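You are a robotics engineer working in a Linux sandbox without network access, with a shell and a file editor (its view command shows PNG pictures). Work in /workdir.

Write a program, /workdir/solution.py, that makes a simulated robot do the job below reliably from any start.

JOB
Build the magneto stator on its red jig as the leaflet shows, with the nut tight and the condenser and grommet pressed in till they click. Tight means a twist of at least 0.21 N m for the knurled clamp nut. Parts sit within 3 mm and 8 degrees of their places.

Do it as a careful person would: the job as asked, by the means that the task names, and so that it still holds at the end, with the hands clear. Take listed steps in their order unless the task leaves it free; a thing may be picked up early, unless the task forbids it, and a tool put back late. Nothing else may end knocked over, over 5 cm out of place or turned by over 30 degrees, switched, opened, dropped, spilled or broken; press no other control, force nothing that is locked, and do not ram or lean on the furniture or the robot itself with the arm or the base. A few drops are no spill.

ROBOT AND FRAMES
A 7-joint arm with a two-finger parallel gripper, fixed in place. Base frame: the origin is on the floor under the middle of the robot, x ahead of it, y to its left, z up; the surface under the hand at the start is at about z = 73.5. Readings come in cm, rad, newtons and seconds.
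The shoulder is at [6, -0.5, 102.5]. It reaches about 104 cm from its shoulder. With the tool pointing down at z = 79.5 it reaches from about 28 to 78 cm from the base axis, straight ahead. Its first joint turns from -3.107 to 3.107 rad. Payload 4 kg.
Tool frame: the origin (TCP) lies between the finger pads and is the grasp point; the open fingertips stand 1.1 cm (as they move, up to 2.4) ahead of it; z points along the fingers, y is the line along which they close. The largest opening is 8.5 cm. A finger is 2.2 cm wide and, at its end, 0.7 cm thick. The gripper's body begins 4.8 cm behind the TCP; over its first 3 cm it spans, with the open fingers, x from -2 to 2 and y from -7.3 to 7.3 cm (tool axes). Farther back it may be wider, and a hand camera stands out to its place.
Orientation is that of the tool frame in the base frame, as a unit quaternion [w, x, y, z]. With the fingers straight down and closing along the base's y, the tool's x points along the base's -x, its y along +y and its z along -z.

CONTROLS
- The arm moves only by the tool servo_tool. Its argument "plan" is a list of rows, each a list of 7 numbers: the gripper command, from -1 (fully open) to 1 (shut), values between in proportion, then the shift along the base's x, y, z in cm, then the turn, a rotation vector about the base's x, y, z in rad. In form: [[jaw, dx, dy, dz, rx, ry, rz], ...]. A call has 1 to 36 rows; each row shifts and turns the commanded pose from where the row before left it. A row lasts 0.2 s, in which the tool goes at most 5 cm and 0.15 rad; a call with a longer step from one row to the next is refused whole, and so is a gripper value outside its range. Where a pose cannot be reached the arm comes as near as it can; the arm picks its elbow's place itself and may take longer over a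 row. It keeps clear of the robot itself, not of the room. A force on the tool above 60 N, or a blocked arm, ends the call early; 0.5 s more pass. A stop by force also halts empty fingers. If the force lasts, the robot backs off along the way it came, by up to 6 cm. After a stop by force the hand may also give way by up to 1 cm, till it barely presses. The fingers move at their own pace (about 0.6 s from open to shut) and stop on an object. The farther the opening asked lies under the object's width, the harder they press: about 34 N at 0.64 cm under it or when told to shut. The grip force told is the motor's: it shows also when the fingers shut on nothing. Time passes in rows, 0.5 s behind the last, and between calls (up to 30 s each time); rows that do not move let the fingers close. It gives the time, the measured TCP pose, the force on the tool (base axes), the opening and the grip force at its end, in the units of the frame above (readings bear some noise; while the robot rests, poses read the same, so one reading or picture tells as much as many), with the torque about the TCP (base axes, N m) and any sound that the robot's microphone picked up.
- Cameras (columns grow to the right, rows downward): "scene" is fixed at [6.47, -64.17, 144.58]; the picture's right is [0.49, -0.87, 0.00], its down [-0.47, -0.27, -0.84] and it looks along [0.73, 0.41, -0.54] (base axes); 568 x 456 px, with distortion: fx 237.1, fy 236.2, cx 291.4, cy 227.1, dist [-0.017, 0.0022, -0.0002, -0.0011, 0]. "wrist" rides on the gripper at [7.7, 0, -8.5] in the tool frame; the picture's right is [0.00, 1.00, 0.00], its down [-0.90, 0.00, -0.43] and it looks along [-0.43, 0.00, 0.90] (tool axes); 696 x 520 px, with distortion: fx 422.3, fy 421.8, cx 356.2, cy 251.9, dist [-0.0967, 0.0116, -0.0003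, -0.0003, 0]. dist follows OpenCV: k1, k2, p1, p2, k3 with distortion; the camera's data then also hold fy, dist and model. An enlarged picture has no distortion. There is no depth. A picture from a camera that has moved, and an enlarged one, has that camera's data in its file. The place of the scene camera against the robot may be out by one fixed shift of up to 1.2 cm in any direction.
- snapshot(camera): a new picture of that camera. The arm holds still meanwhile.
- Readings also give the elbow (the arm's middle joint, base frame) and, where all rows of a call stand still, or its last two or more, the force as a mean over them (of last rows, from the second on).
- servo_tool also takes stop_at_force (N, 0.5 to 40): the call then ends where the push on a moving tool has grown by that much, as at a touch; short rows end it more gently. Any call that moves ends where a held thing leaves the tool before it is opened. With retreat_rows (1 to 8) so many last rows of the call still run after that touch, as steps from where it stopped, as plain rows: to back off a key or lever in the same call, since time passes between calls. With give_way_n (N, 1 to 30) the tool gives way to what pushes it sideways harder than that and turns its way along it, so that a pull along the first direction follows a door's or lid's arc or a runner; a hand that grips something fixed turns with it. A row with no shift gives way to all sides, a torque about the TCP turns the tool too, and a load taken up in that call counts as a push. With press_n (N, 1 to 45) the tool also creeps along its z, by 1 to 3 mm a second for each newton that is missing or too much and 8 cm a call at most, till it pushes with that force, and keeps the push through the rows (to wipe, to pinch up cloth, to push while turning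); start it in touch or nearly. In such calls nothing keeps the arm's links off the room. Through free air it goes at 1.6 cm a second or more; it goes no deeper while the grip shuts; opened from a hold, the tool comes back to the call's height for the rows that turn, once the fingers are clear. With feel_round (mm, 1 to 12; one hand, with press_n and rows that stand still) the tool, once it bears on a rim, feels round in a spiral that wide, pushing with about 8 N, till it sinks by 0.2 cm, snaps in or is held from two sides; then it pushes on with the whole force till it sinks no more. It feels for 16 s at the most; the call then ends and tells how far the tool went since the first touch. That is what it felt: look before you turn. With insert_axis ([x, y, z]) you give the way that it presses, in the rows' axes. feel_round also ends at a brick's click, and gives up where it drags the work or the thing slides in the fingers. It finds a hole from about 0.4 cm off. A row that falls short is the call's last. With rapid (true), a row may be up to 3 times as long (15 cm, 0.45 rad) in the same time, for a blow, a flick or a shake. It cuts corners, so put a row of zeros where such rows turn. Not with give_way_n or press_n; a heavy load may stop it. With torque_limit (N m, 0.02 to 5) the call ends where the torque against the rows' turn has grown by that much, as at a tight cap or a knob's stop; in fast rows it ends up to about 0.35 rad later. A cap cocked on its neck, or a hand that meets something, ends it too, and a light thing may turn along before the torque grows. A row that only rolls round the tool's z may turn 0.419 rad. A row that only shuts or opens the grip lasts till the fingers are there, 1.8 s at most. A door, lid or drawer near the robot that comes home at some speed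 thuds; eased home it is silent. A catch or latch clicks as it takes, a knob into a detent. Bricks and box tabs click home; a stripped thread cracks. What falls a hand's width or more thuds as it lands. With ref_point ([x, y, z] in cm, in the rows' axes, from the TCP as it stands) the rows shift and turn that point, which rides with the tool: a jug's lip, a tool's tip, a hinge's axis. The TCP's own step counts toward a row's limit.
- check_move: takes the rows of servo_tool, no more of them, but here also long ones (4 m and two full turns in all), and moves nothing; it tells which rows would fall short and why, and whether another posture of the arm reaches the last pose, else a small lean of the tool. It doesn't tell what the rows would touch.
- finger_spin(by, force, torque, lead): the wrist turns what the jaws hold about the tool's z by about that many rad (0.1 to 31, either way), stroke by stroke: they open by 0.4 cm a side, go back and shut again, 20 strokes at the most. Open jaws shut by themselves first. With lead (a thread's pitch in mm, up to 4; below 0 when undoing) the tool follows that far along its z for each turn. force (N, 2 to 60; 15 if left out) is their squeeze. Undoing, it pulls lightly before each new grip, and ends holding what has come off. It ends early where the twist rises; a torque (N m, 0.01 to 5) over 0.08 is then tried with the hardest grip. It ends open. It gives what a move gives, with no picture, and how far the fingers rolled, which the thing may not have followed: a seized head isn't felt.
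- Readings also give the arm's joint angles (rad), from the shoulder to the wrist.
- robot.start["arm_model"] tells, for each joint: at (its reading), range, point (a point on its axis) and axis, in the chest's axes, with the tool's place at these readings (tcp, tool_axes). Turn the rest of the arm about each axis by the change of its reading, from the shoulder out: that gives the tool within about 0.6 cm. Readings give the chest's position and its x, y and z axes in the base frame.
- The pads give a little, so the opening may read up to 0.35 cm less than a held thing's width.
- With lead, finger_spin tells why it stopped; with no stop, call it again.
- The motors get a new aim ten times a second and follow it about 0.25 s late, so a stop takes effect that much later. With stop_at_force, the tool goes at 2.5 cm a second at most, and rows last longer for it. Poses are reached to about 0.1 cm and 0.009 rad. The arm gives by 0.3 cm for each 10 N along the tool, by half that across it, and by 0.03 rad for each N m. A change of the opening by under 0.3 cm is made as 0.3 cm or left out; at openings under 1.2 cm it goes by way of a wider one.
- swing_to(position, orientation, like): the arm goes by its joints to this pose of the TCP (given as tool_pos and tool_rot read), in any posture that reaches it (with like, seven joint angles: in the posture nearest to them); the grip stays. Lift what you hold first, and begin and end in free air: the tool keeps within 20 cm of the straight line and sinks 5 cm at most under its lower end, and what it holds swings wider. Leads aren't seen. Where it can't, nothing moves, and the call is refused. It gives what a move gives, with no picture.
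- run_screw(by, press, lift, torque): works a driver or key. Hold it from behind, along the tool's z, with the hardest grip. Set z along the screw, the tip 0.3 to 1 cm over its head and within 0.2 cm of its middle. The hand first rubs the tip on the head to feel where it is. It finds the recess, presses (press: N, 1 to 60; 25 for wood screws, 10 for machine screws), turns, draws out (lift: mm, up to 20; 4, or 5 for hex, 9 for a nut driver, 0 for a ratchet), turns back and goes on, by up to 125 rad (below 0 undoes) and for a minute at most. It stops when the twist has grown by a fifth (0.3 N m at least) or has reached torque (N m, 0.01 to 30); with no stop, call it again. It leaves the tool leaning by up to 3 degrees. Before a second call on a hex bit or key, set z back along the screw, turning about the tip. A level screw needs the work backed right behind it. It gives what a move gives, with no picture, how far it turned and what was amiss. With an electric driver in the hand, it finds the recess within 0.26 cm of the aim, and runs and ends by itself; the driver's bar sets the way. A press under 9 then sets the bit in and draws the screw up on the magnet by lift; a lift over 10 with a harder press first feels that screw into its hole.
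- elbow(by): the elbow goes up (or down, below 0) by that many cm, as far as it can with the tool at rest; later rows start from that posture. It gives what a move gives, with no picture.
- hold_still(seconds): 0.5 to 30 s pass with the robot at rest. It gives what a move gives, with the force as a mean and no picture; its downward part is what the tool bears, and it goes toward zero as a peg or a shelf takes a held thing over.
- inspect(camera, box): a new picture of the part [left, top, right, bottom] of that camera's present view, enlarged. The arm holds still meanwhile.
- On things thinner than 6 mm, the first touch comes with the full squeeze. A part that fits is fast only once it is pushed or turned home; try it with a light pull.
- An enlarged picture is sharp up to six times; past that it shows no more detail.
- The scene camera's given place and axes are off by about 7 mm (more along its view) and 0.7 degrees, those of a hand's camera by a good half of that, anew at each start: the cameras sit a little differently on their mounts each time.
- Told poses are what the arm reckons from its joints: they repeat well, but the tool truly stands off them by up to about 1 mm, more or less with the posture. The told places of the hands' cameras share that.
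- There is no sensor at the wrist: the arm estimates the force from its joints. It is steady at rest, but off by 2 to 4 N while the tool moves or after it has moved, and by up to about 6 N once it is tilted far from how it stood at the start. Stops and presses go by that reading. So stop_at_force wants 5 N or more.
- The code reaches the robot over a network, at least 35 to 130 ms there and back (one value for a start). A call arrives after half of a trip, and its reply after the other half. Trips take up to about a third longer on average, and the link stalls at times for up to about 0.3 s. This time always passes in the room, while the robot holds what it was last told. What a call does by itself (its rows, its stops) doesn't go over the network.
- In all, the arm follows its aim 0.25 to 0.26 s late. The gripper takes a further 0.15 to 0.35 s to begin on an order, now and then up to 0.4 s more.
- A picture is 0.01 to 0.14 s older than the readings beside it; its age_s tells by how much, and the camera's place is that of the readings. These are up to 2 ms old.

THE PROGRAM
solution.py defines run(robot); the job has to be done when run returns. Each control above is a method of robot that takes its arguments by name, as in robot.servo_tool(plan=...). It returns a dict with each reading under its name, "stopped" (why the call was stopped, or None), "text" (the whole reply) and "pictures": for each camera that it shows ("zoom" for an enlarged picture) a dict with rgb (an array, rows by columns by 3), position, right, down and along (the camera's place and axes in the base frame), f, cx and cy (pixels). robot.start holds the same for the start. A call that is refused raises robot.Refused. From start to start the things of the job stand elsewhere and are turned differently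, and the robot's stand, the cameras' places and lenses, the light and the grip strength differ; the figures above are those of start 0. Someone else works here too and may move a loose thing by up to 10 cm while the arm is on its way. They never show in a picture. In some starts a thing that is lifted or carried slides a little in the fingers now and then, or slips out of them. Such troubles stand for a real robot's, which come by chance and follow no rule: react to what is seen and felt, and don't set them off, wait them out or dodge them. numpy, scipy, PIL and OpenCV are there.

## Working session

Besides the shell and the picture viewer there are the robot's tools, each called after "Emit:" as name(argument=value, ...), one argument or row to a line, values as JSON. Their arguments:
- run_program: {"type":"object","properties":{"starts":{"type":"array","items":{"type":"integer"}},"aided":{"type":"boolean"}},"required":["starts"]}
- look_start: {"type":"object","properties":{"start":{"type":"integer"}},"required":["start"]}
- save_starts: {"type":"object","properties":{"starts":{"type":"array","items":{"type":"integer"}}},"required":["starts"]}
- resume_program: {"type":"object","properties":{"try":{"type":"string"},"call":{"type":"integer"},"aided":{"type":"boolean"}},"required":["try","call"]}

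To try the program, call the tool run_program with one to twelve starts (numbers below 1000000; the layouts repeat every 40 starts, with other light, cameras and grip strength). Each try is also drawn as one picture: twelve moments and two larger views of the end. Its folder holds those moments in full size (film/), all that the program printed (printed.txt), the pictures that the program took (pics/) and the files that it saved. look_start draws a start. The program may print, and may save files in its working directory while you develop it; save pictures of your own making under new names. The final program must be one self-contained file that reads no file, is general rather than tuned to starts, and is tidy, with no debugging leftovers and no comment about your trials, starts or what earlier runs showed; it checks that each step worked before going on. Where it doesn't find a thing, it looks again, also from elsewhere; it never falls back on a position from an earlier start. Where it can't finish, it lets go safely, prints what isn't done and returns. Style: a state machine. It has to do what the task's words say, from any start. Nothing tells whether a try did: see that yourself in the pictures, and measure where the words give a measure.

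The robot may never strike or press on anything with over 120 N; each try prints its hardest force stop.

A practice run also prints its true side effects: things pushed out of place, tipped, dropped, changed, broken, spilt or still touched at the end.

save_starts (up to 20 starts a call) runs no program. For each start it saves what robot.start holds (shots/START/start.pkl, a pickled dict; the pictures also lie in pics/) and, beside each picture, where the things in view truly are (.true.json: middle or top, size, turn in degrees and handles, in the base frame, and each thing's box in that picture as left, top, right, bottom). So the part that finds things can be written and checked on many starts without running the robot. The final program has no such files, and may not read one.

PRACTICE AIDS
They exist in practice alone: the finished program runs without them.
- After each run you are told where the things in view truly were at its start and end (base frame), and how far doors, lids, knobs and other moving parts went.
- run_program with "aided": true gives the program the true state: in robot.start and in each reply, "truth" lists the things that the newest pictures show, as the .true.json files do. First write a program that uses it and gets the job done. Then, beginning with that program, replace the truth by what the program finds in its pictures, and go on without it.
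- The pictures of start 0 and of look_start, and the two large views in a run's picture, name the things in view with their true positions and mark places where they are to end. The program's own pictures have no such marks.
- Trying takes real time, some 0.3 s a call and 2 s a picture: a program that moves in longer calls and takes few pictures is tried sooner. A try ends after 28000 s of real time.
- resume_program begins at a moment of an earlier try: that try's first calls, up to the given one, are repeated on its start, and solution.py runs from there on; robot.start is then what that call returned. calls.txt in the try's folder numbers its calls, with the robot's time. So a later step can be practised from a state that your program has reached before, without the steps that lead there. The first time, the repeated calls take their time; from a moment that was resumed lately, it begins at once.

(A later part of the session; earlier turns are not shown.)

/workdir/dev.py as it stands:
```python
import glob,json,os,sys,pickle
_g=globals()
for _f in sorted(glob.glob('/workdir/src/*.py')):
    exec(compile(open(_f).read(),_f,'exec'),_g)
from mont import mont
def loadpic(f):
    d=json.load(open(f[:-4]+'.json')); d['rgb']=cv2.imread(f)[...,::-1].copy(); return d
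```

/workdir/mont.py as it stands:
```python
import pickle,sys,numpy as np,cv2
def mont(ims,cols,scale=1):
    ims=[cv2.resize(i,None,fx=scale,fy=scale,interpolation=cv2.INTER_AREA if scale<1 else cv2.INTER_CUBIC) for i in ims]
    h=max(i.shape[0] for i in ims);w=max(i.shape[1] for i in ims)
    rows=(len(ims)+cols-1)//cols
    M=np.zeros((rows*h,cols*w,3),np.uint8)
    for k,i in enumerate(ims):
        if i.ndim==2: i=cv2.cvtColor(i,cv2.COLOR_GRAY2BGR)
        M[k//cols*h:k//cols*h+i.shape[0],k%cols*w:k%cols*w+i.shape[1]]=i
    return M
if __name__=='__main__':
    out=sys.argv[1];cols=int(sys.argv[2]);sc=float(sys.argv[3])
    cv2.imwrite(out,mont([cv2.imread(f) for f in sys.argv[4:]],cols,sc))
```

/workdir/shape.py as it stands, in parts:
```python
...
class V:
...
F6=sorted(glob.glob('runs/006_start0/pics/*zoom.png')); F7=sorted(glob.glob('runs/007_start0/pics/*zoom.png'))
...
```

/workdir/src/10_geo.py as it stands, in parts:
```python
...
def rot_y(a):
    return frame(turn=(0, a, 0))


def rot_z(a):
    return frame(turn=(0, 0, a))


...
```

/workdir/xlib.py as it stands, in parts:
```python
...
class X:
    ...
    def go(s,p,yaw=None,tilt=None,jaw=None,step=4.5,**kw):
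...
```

View /workdir/v/a.png

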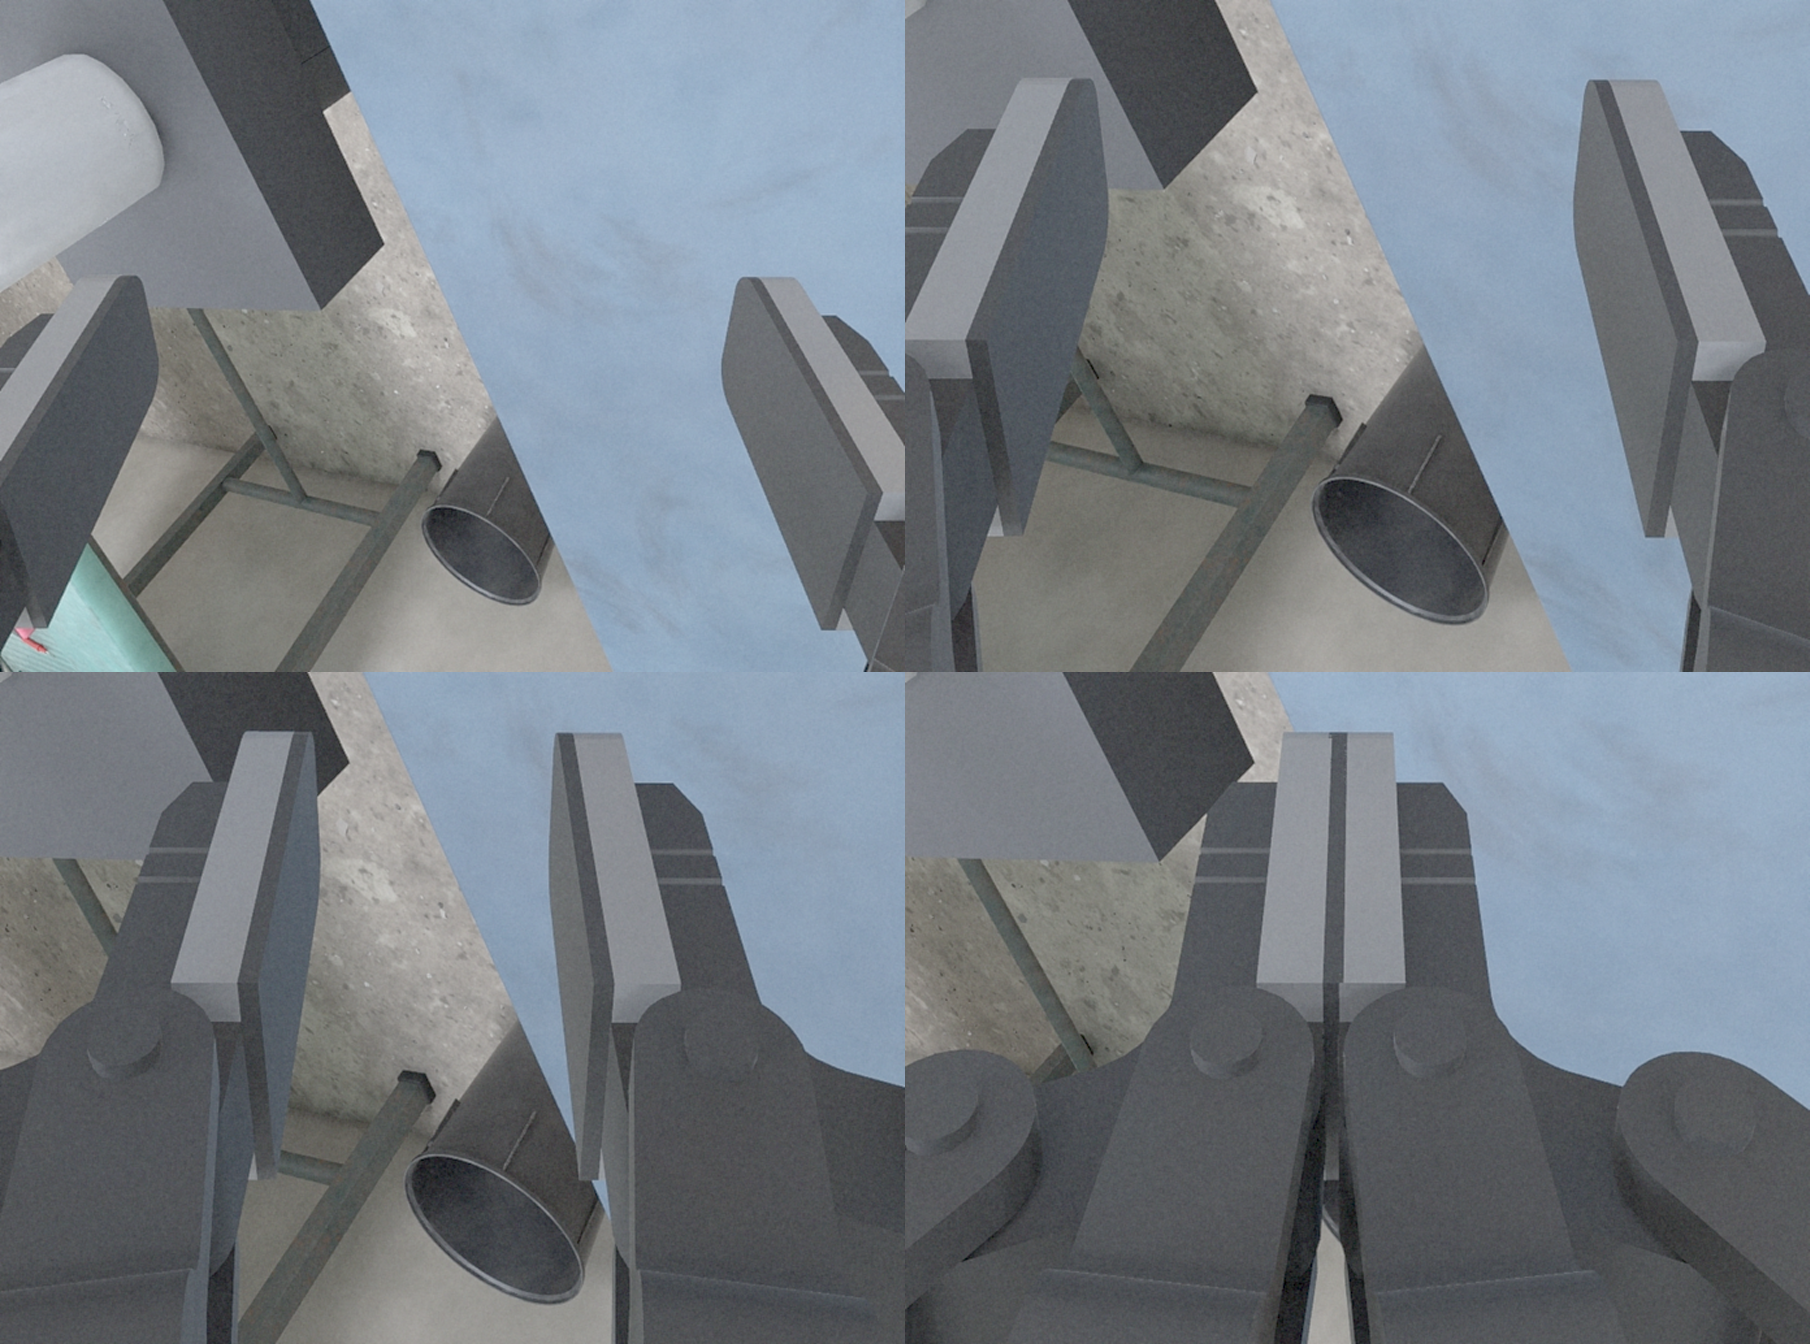

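```bash
cd /workdir; python3 mont.py v/a.png 3 0.9 shots/{33,14,16,12,38,27}/pics/000_wrist.png; python3 mont.py v/b.png 3 1.1 shots/{33,14,16,12,38,27}/pics/000_scene.png; python3 - <<'E'
from shape import *
import re
L=[l for l in open('runs/006_start0/printed.txt') if l.startswith('go')]
calls=[l.split() for l in open('runs/006_start0/calls.txt')]
k=-1;out=[]
MP=np.array([7.69,0,-8.48]); MR=np.array([[0,-.9027,-.4303],[1,0,0],[0,-.4303,.9027]])
for c in calls:
    if c[3]=='servo_tool': k+=1
    if c[3]=='inspect':
        v=V(f'runs/006_start0/pics/{int(c[0]):03d}_zoom.png'); R=v.T[:3,:3]@MR.T; p=v.T[:3,3]-R@MP
        m=re.match(r'go \[(.*?)\] (\S+) \S+ -> (\[.*?\])',L[k]); cmd=np.array(m[1].split(),float); tp=np.array(eval(m[3]))
        out.append(np.r_[tp-p,p-cmd,Rotation.from_matrix(R@(rot_z(float(m[2]))@rot_y(PI))[:3,:3].T).as_rotvec()*1000])
np.set_printoptions(suppress=True,linewidth=150)
print(np.round(out,2)[:16]);print(np.mean(out,0).round(3),np.std(out,0).round(3))
for s in (14,33):
    for t in json.load(open(f'shots/{s}/pics/000_scene.true.json'))['things']: print(s,t['name'],t['centre'],t['tilt'])
E
```

```text
Traceback (most recent call last):
  File "<stdin>", line 10, in <module>
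  File "/workdir/shape.py", line 5, in __init__
    d=loadpic(f); s.rgb=d['rgb']; s.f,s.c=d['f'],np.array([d['cx'],d['cy']])
  File "/workdir/dev.py", line 7, in loadpic
    d=json.load(open(f[:-4]+'.json')); d['rgb']=cv2.imread(f)[...,::-1].copy(); return d
                ~~~~^^^^^^^^^^^^^^^^
FileNotFoundError: [Errno 2] No such file or directory: 'runs/006_start0/pics/006_zoom.json'
```

View /workdir/v/a.png

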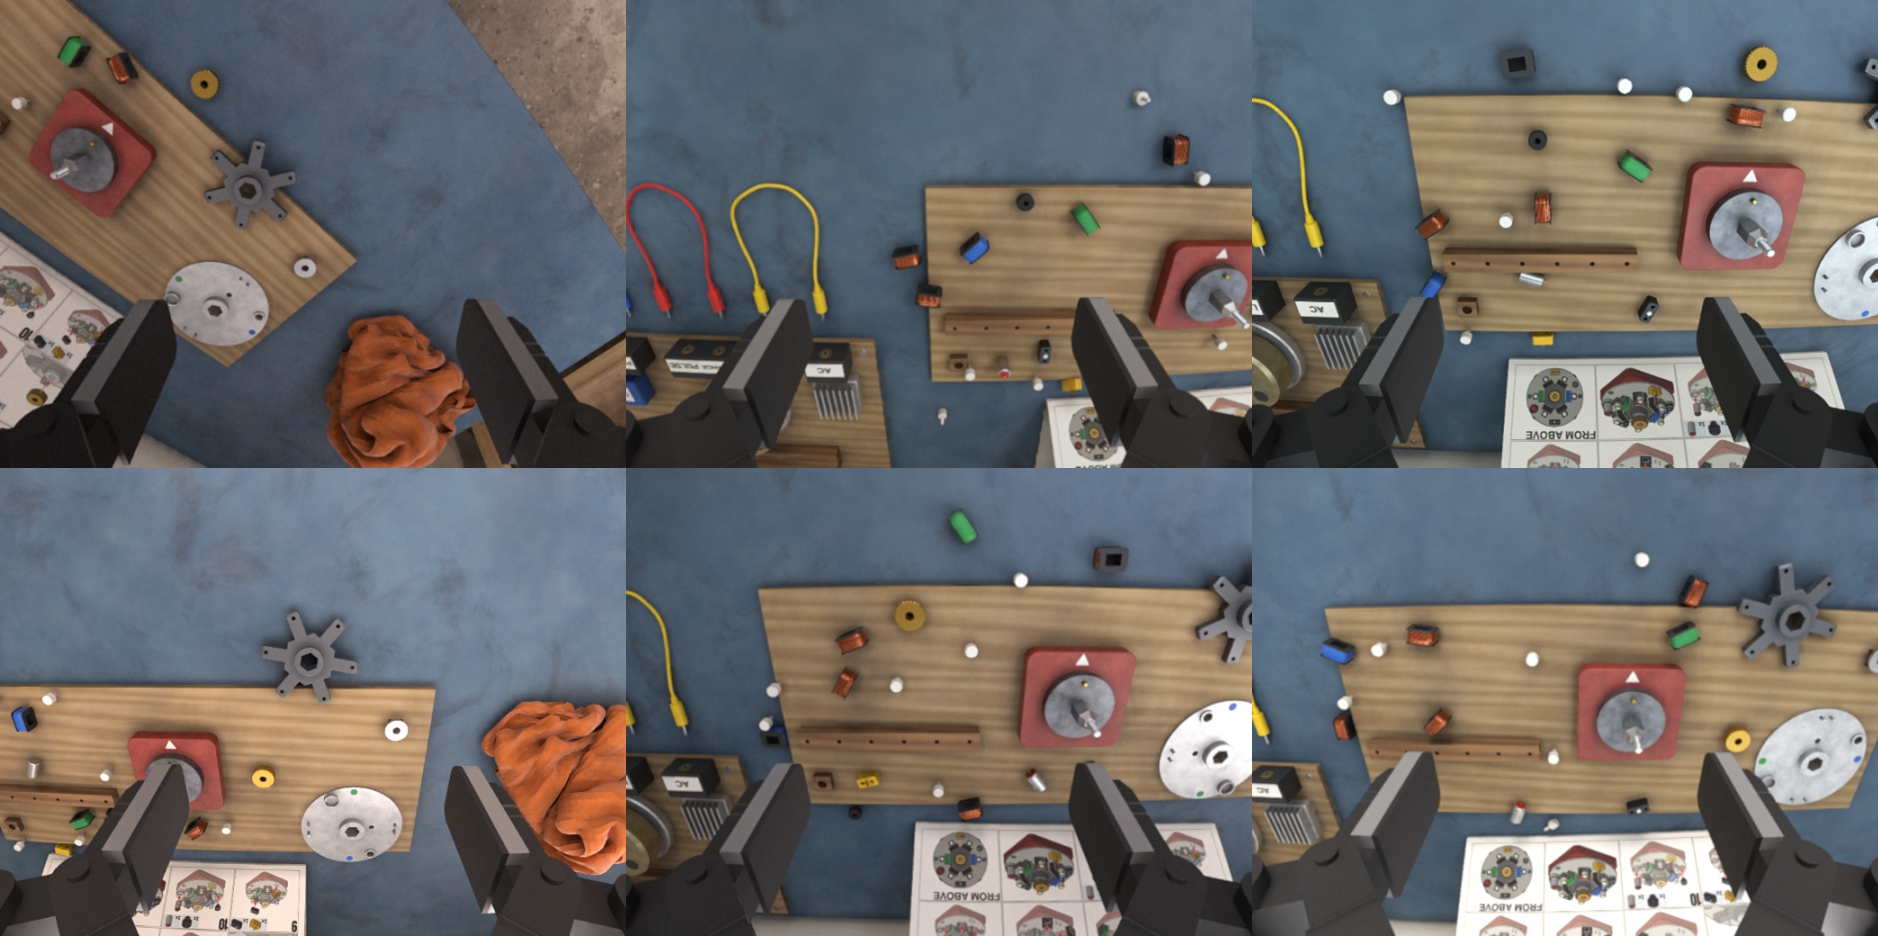

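View /workdir/v/b.png

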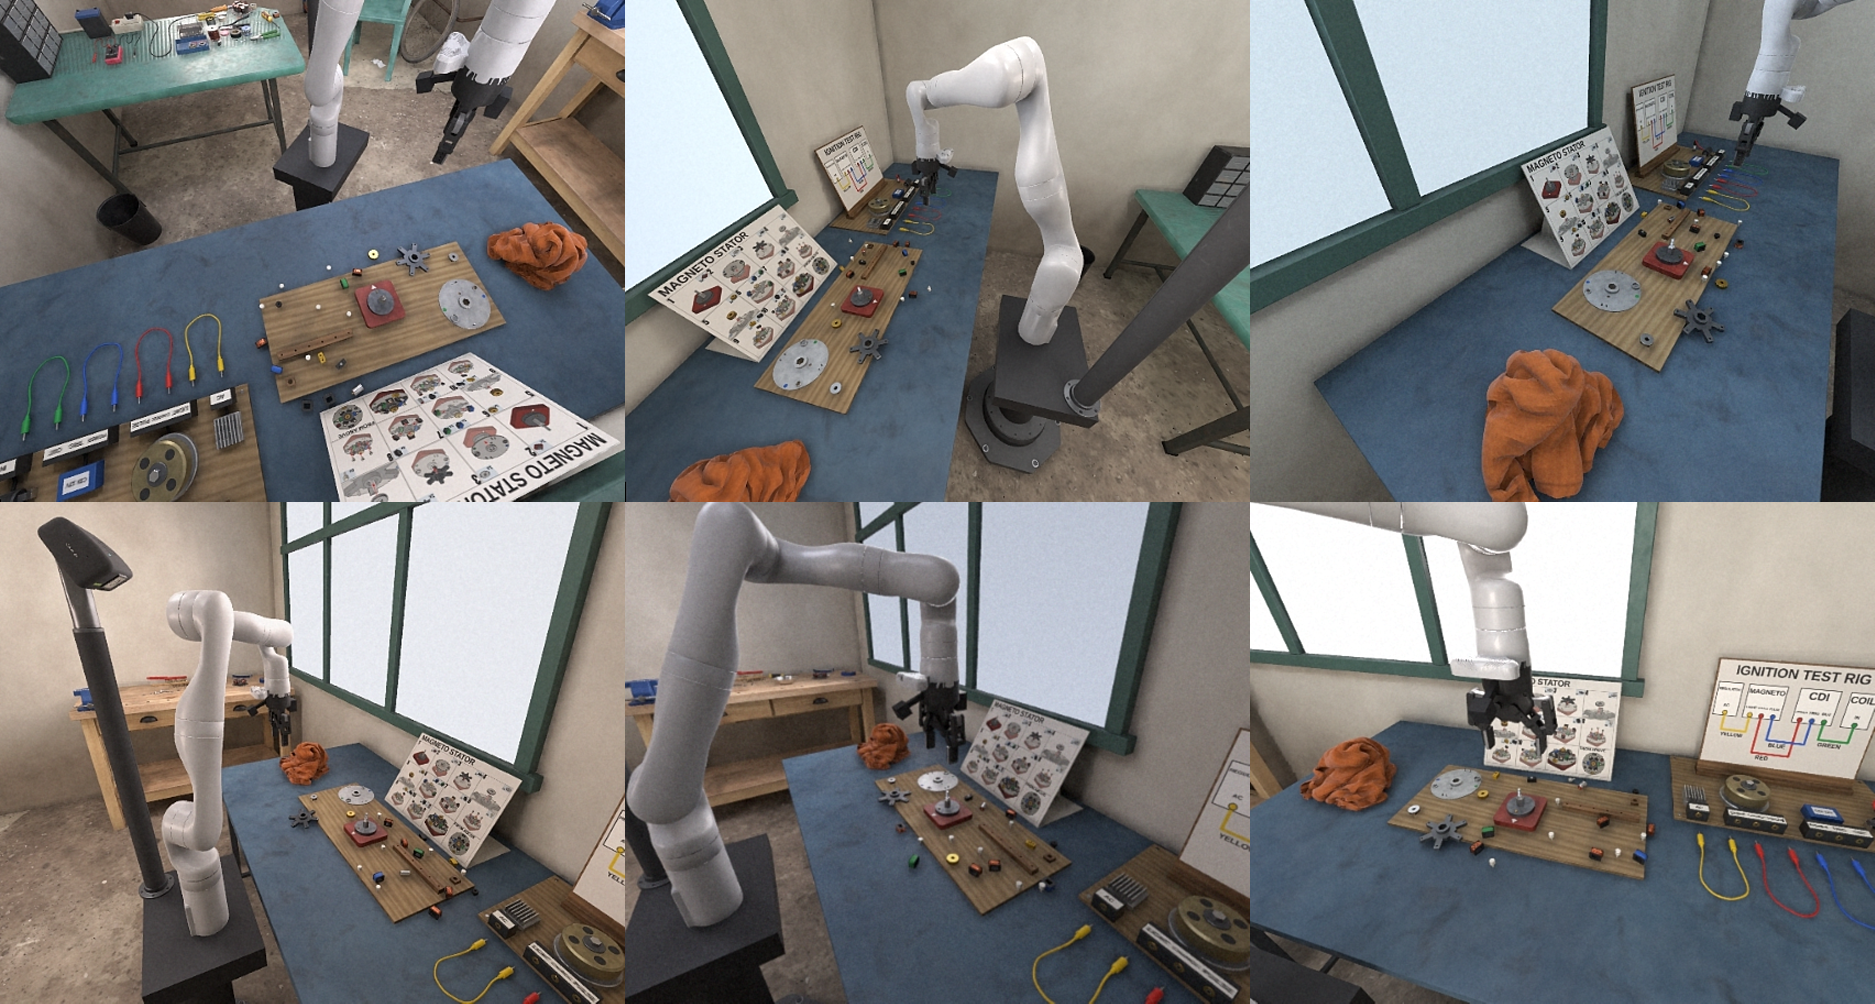

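```bash
cd /workdir; head -12 runs/006_start0/calls.txt; ls runs/006_start0/pics | head; python3 - <<'E'
from shape import *
import re
L=[l for l in open('runs/006_start0/printed.txt') if l.startswith('go')]
calls=[l.split() for l in open('runs/006_start0/calls.txt')]
k=-1;out=[];j=0
MP=np.array([7.69,0,-8.48]); MR=np.array([[0,-.9027,-.4303],[1,0,0],[0,-.4303,.9027]])
print(len(L),sum(c[3]=='servo_tool' for c in calls))
for c in calls:
    if c[3]=='servo_tool': k+=1
    if c[3]=='inspect':
        v=V(F6[j]); j+=1; R=v.T[:3,:3]@MR.T; p=v.T[:3,3]-R@MP
        m=re.match(r'go \[(.*?)\] (\S+) \S+ -> (\[.*?\])',L[k]); cmd=np.array(m[1].split(),float); tp=np.array(eval(m[3]))
        out.append(np.r_[tp-p,p-cmd,Rotation.from_matrix(R@(rot_z(float(m[2]))@rot_y(PI))[:3,:3].T).as_rotvec()*1000])
        if j==8: break
np.set_printoptions(suppress=True,linewidth=150)
print(np.round(out,2)[:16]);print(np.mean(out,0).round(3),np.std(out,0).round(3))
for s in (14,33):
    for t in json.load(open(f'shots/{s}/pics/000_scene.true.json'))['things']: print(s,t['name'],t['centre'],t['tilt'])
E
cat > prog.py <<'E'
MP=np.array([7.69,0,-8.48]); MR=np.array([[0,-.9027,-.4303],[1,0,0],[0,-.4303,.9027]])
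def run(robot):
    import time
    np.set_printoptions(suppress=True,linewidth=170,precision=3)
    x=X(robot)
    def camp():
        r=robot.snapshot(camera='wrist'); p=r['pictures']['wrist']
        R=np.array([p['right'],p['down'],p['along']]).T@MR.T
        return np.array(p['position'])-R@MP,R,r
    x.go([58,-5,86],2.0)
    for d in ([0,0,0],[0,0,0],[.03,0,0],[.03,0,0],[.03,0,0],[-.03,0,0],[-.03,0,0],[-.03,0,0],[0,.05,0],[0,-.05,0],[0,0,-1],[0,0,-1],[0,0,-0.05],[0,0,0.05],[0,0,1]):
        t=time.time()
        r=robot.servo_tool(plan=[[-1,*d,0,0,0]]); x.p=x.p+d; t1=time.time()
        p,R,r2=camp()
        print(d,'told',np.array(r['tool_pos'])-x.p,'cam',p-x.p,Rot.from_matrix(R@x.R.T).as_rotvec()*1000,r['contact_force'],r['time_s'],r2.get('tool_pos'),round(t1-t,2),round(time.time()-t1,2))
    print(r2.keys())
    for k in range(3):
        r=robot.hold_still(seconds=1.5);p,R,r2=camp()
        print('hold','told',np.array(r['tool_pos'])-x.p,'cam',p-x.p,Rot.from_matrix(R@x.R.T).as_rotvec()*1000,r['contact_force'])
    print(robot.check_move(plan=[[-1,30,0,0,0,0,0]]))
    print(robot.check_move(plan=[[-1,3,0,0,0,0,0],[-1,3,0,0,0,0,-3]]))
    print(robot.check_move(plan=[[-1,3,0,0,0,0,0],[-1,3,0,0,0,0,1]]))
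E
cat xlib.py prog.py > solution.py
```

```text
1 1.3 s servo_tool
2 3.3 s servo_tool
3 4.1 s servo_tool
4 4.1 s inspect
5 7.1 s servo_tool
6 7.2 s inspect
7 10.1 s servo_tool
8 10.2 s inspect
9 13.1 s servo_tool
10 13.2 s inspect
11 14.0 s servo_tool
12 15.7 s servo_tool
000_scene.json
000_scene.png
000_wrist.json
000_wrist.png
004_zoom.json
004_zoom.png
007_zoom.json
007_zoom.png
009_zoom.json
009_zoom.png
68 68
[[ 0.11  0.08 -0.01 -0.06 -0.08  0.01  4.12  0.35  1.89]
 [ 0.08  0.07 -0.03 -0.06 -0.04 -0.02 -1.93 -0.82  7.56]
 [ 0.06  0.07 -0.    0.01 -0.01 -0.05 -1.8  -2.63  2.58]
 [ 0.08  0.05 -0.02 -0.05  0.07 -0.04  1.77 -1.45  7.07]
 [ 0.07  0.07 -0.01 -0.    0.07  0.02  0.02 -2.31  4.52]
 [ 0.08  0.07 -0.04  0.05  0.08  0.    1.58  1.94  2.09]
 [ 0.07  0.07  0.    0.02  0.03 -0.03 -1.78  3.36 -1.13]
 [ 0.11  0.06 -0.03 -0.08 -0.03 -0.02 -2.49 -4.57  0.39]]
[ 0.083  0.068 -0.017 -0.022  0.01  -0.016 -0.064 -0.767  3.121] [0.019 0.009 0.013 0.045 0.056 0.024 2.206 2.407 2.864]
14 stator back plate [70.0, 25.5, 75.1] 0
14 six pole core [53.7, 16.5, 75.5] 0
14 thick clamp washer [56.5, 29.5, 75.5] 0
14 green charge coil [54.5, -13.8, 75.6] 0
14 white locking peg [71.5, 6.5, 75.6] 0
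14 copper lighting coil [47.5, -5.2, 74.6] 0
14 white locking peg [50.2, -2.0, 74.6] 0
14 copper lighting coil [63.7, -29.9, 75.6] 0
14 white locking peg [42.7, -9.5, 74.6] 180
14 blue battery coil [57.7, -25.0, 75.6] 0
14 white locking peg [77.3, -16.4, 75.6] 0
14 copper lighting coil [73.7, -8.3, 75.6] 0
14 white locking peg [75.3, -25.1, 75.6] 0
14 copper lighting coil [59.3, -32.2, 74.6] 0
14 white locking peg [85.6, -28.7, 74.6] 180
14 black pulse pickup [72.7, -15.9, 75.3] 0
33 stator back plate [67.5, -31.5, 75.1] 0
33 six pole core [50.1, -25.3, 75.5] 0
33 thick clamp washer [60.8, -19.1, 75.5] 0
33 green charge coil [34.9, -42.5, 75.6] 0
33 white locking peg [39.7, -49.8, 75.6] 0
33 copper lighting coil [36.7, -37.5, 75.6] 0
33 white locking peg [28.6, -40.0, 74.6] 0
33 copper lighting coil [22.5, -67.3, 74.6] 0
33 blue battery coil [29.6, -70.6, 75.6] 0
33 copper lighting coil [44.2, -70.4, 74.3] 90
33 copper lighting coil [40.2, -74.1, 74.3] 90
33 black pulse pickup [43.3, -62.1, 75.3] 0
33 yellow terminal block [38.3, -63.0, 75.4] 0
33 knurled clamp nut [38.7, -29.3, 74.2] 0
33 silver condenser [49.4, -65.4, 74.3] 90
33 black cable grommet [21.3, -56.4, 75.3] 0
```

Emit:
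run_program(
  starts=[0],
)

```text
start 0: the program ran to its end; ended at 23 s after 40 calls; force stops 0; side effects: none; picture: runs/008_start0/film.png
truly, at the start (base frame, cm): stator back plate middle [70.0, 25.5, 75.1], turned -90.0 degrees; six pole core middle [55.1, 19.9, 75.5], turned 85.0 degrees; thick clamp washer middle [56.5, 29.5, 75.5], turned -90.0 degrees; green charge coil middle [60.3, -11.6, 75.6], turned -90.0 degrees; white locking peg middle [57.1, -14.6, 75.6], turned -150.0 degrees; copper lighting coil middle [49.4, -14.2, 74.6], turned 106.0 degrees; white locking peg middle [52.9, 11.3, 75.6], turned -145.0 degrees; copper lighting coil middle [52.7, -32.8, 74.9], turned 176.0 degrees; white locking peg middle [60.8, -6.3, 75.6], turned 53.0 degrees; blue battery coil middle [52.0, -18.6, 75.6], turned 33.0 degrees; white locking peg middle [77.6, 0.3, 75.6], turned 168.0 degrees; copper lighting coil middle [78.2, 4.2, 75.6], turned -74.0 degrees; white locking peg middle [73.6, -25.1, 75.6], turned 35.0 degrees; copper lighting coil middle [62.6, -28.2, 75.6], turned 83.0 degrees; white locking peg middle [58.4, -28.8, 75.6], turned -10.0 degrees; black pulse pickup middle [73.2, -11.1, 75.3], turned -65.0 degrees
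truly, at the end (base frame, cm): stator back plate middle [70.0, 25.5, 75.1], turned -90.0 degrees; six pole core middle [55.1, 19.9, 75.5], turned 85.0 degrees; green charge coil middle [60.3, -11.6, 75.6], turned -90.0 degrees; white locking peg middle [57.1, -14.6, 75.6], turned -150.0 degrees; copper lighting coil middle [49.4, -14.2, 74.6], turned 106.0 degrees; white locking peg middle [52.9, 11.3, 75.6], turned -145.0 degrees; copper lighting coil middle [52.7, -32.8, 74.9], turned 176.0 degrees; white locking peg middle [60.8, -6.3, 75.6], turned 53.0 degrees; blue battery coil middle [52.0, -18.6, 75.6], turned 33.0 degrees; copper lighting coil middle [78.2, 4.2, 75.6], turned -74.0 degrees; copper lighting coil middle [62.6, -28.2, 75.6], turned 83.0 degrees; black pulse pickup middle [73.2, -11.1, 75.3], turned -65.0 degrees; yellow terminal block middle [62.1, -21.3, 75.4], turned -28.0 degrees; knurled clamp nut middle [50.3, -2.1, 74.5], turned -139.0 degrees; silver condenser middle [73.2, -3.1, 75.3], turned 159.0 degrees; red stator jig middle [63.0, 2.0, 78.6], turned -90.0 degrees
2 -0.055  0.028] [-0.331  0.196  1.396] [-0.8, 0.4, 1.0] 8.6 None 0.55 0.69
[-0.03, 0, 0] told [ 0.   -0.04  0.03] cam [-0.104 -0.105  0.05 ] [-0.355  0.669  1.222] [0.1, 1.1, 1.4] 9.5 None 0.5 0.69
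[-0.03, 0, 0] told [ 0.03 -0.03  0.02] cam [-0.076 -0.096  0.04 ] [-0.421  0.805  1.316] [0.1, 1.2, 1.3] 10.3 None 0.51 0.7
[0, 0.05, 0] told [-0.02  0.03  0.01] cam [-0.118 -0.044  0.018] [-0.457  0.24   0.806] [0.6, 0.3, 0.9] 11.1 None 0.53 0.94
[0, -0.05, 0] told [ 0.04 -0.02  0.05] cam [-0.073 -0.095  0.048] [-0.435  0.532  1.227] [0.6, 0.5, 0.7] 11.9 None 0.53 0.69
[0, 0, -1] told [ 0.06 -0.02  0.03] cam [-0.006 -0.096  0.048] [-0.418  0.598  1.488] [0.8, 0.5, 2.3] 12.7 None 0.55 0.69
[0, 0, -1] told [ 0.03 -0.01  0.  ] cam [-0.078 -0.067  0.018] [-0.589  1.026  1.368] [1.5, -0.2, 2.0] 13.6 None 0.55 0.65
[0, 0, -0.05] told [ 0.03  0.02 -0.03] cam [-0.079 -0.075 -0.004] [-0.52   0.123  1.027] [1.5, -0.3, 1.8] 14.4 None 0.55 0.71
[0, 0, 0.05] told [0.03 0.01 0.05] cam [-0.078 -0.068  0.033] [-0.902 -0.079  1.232] [1.4, -0.5, 1.2] 15.2 None 0.58 0.74
[0, 0, 1] told [-0.03  0.01  0.03] cam [-0.105 -0.077  0.045] [-0.584 -0.372  1.234] [0.7, 1.5, 0.6] 16.0 None 0.56 0.69
dict_keys(['stopped', 'text', 'taken', 'pictures'])
hold told [-0.04  0.01  0.  ] cam [-0.121 -0.076  0.018] [-0.48   0.311  1.238] [0.7, 1.3, 0.7]
hold told [-0.04  0.01  0.  ] cam [-0.121 -0.076  0.018] [-0.48   0.289  1.279] [0.8, 1.6, 0.6]
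hold told [-0.04  0.01  0.  ] cam [-0.121 -0.076  0.018] [-0.439  0.33   1.238] [0.9, 1.5, 0.7]
{'stopped': None, 'text': 'would fall short: row 1 (row 1: joint 4 at its end (1 is at the shoulder); short by 9.8 cm and 0.0 rad; no clear posture reaches the last pose from here; it does with the tool turned by [-0.175, -0.489, 0.0] rad about the base axes)', 'would fall short': 'row 1 (row 1: joint 4 at its end (1 is at the shoulder); short by 9.8 cm and 0.0 rad; no clear posture reaches the last pose from here; it does with the tool turned by [-0.175, -0.489, 0.0] rad about the base axes)', 'pictures': {}}
{'stopped': None, 'text': 'would fall short: row 2 (row 2: joint 7 at its end (1 is at the shoulder); short by 0.2 cm and 0.227 rad; another posture of the arm reaches the last pose)', 'would fall short': 'row 2 (row 2: joint 7 at its end (1 is at the shoulder); short by 0.2 cm and 0.227 rad; another posture of the arm reaches the last pose)', 'pictures': {}}
{'stopped': None, 'text': 'every row is in reach', 'every row is in reach': '', 'pictures': {}}
```

```bash
cd /workdir; cat $(ls -d runs/* | tail -1)/printed.txt
```

```text
go [58. -5. 86.] 2.0 0.0 -> [58.05, -5.04, 86.04] [-0.126, 0.686, -0.044, 1.499, 0.035, 0.958, -1.07] [-0.7, 1.1, 1.2] 8.52 None
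[0, 0, 0] told [ 0.04 -0.03  0.03] cam [-0.059 -0.116  0.016] [-0.628  0.062  1.211] [-0.9, 0.9, 0.8] 4.5 None 0.56 0.81
[0, 0, 0] told [ 0.03 -0.03  0.03] cam [-0.069 -0.116  0.016] [-0.628  0.083  1.125] [-1.0, 1.0, 0.9] 5.3 None 0.54 0.97
[0.03, 0, 0] told [ 0.   -0.03  0.03] cam [-0.099 -0.116  0.016] [-0.628  0.083  1.125] [-0.9, 0.8, 0.9] 6.2 None 0.58 0.68
[0.03, 0, 0] told [-0.03 -0.03  0.03] cam [-0.129 -0.116  0.016] [-0.628  0.083  1.125] [-0.9, 0.8, 0.9] 7.0 None 0.57 0.84
[0.03, 0, 0] told [0.04 0.01 0.  ] cam [-0.082 -0.045  0.028] [-0.331  0.196  1.396] [-0.9, 0.5, 0.8] 7.8 None 0.55 0.77
[-0.03, 0, 0] told [0.06 0.   0.  ] cam [-0.062 -0.055  0.028] [-0.331  0.196  1.396] [-0.8, 0.4, 1.0] 8.6 None 0.55 0.69
[-0.03, 0, 0] told [ 0.   -0.04  0.03] cam [-0.104 -0.105  0.05 ] [-0.355  0.669  1.222] [0.1, 1.1, 1.4] 9.5 None 0.5 0.69
[-0.03, 0, 0] told [ 0.03 -0.03  0.02] cam [-0.076 -0.096  0.04 ] [-0.421  0.805  1.316] [0.1, 1.2, 1.3] 10.3 None 0.51 0.7
[0, 0.05, 0] told [-0.02  0.03  0.01] cam [-0.118 -0.044  0.018] [-0.457  0.24   0.806] [0.6, 0.3, 0.9] 11.1 None 0.53 0.94
[0, -0.05, 0] told [ 0.04 -0.02  0.05] cam [-0.073 -0.095  0.048] [-0.435  0.532  1.227] [0.6, 0.5, 0.7] 11.9 None 0.53 0.69
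[0, 0, -1] told [ 0.06 -0.02  0.03] cam [-0.006 -0.096  0.048] [-0.418  0.598  1.488] [0.8, 0.5, 2.3] 12.7 None 0.55 0.69
[0, 0, -1] told [ 0.03 -0.01  0.  ] cam [-0.078 -0.067  0.018] [-0.589  1.026  1.368] [1.5, -0.2, 2.0] 13.6 None 0.55 0.65
[0, 0, -0.05] told [ 0.03  0.02 -0.03] cam [-0.079 -0.075 -0.004] [-0.52   0.123  1.027] [1.5, -0.3, 1.8] 14.4 None 0.55 0.71
[0, 0, 0.05] told [0.03 0.01 0.05] cam [-0.078 -0.068  0.033] [-0.902 -0.079  1.232] [1.4, -0.5, 1.2] 15.2 None 0.58 0.74
[0, 0, 1] told [-0.03  0.01  0.03] cam [-0.105 -0.077  0.045] [-0.584 -0.372  1.234] [0.7, 1.5, 0.6] 16.0 None 0.56 0.69
dict_keys(['stopped', 'text', 'taken', 'pictures'])
hold told [-0.04  0.01  0.  ] cam [-0.121 -0.076  0.018] [-0.48   0.311  1.238] [0.7, 1.3, 0.7]
hold told [-0.04  0.01  0.  ] cam [-0.121 -0.076  0.018] [-0.48   0.289  1.279] [0.8, 1.6, 0.6]
hold told [-0.04  0.01  0.  ] cam [-0.121 -0.076  0.018] [-0.439  0.33   1.238] [0.9, 1.5, 0.7]
{'stopped': None, 'text': 'would fall short: row 1 (row 1: joint 4 at its end (1 is at the shoulder); short by 9.8 cm and 0.0 rad; no clear posture reaches the last pose from here; it does with the tool turned by [-0.175, -0.489, 0.0] rad about the base axes)', 'would fall short': 'row 1 (row 1: joint 4 at its end (1 is at the shoulder); short by 9.8 cm and 0.0 rad; no clear posture reaches the last pose from here; it does with the tool turned by [-0.175, -0.489, 0.0] rad about the base axes)', 'pictures': {}}
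{'stopped': None, 'text': 'would fall short: row 2 (row 2: joint 7 at its end (1 is at the shoulder); short by 0.2 cm and 0.227 rad; another posture of the arm reaches the last pose)', 'would fall short': 'row 2 (row 2: joint 7 at its end (1 is at the shoulder); short by 0.2 cm and 0.227 rad; another posture of the arm reaches the last pose)', 'pictures': {}}
{'stopped': None, 'text': 'every row is in reach', 'every row is in reach': '', 'pictures': {}}
```

```bash
cd /workdir
cat > m4.py <<'E'
from m2 import *
np.set_printoptions(suppress=True)
MOUNT=np.eye(4); MOUNT[:3,:3]=Rotation.from_matrix(np.array([[0,-.9027,-.4303],[1,0,0],[0,-.4303,.9027]])).as_matrix(); MOUNT[:3,3]=[7.69+.083*0,0,-8.48]
d=pickle.load(open('shots/0/start.pkl','rb')); 
# told mount of start 0: from 44 views
import re
L=[l for l in open('runs/006_start0/printed.txt') if l.startswith('go')]
calls=[l.split() for l in open('runs/006_start0/calls.txt')]
k=-1;j=0;o=[];yw=[]
for c in calls:
    if c[3]=='servo_tool': k+=1
    if c[3]=='inspect':
        dd=json.load(open(F6[j][:-4]+'.json')); j+=1
        R=np.array([dd['right'],dd['down'],dd['along']]).T@MOUNT[:3,:3].T
        m=re.match(r'go \[(.*?)\] (\S+) \S+ -> (\[.*?\])',L[k]); tp=np.array(eval(m[3]))
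        o.append(np.r_[R.T@(dd['position']-tp),dd['position']-tp-R@MOUNT[:3,3]])
o=np.array(o); print(o[:8].round(2),o.mean(0),o.std(0))
E
python3 m4.py
```

```text
[[ 7.83  0.04 -8.49 -0.11 -0.08  0.01]
 [ 7.68  0.11 -8.51 -0.08 -0.08  0.03]
 [ 7.6   0.01 -8.49 -0.06 -0.07  0.  ]
 [ 7.7  -0.09 -8.5  -0.08 -0.05  0.02]
 [ 7.68 -0.1  -8.49 -0.07 -0.07  0.01]
 [ 7.59 -0.01 -8.52 -0.08 -0.07  0.04]
 [ 7.69  0.1  -8.48 -0.07 -0.07  0.  ]
 [ 7.8   0.05 -8.51 -0.11 -0.06  0.03]] [ 7.6865324   0.01736093 -8.49553726 -0.08000628 -0.07079307  0.01547751] [0.07734287 0.07679925 0.01580899 0.02088008 0.01895445 0.01575737]
```

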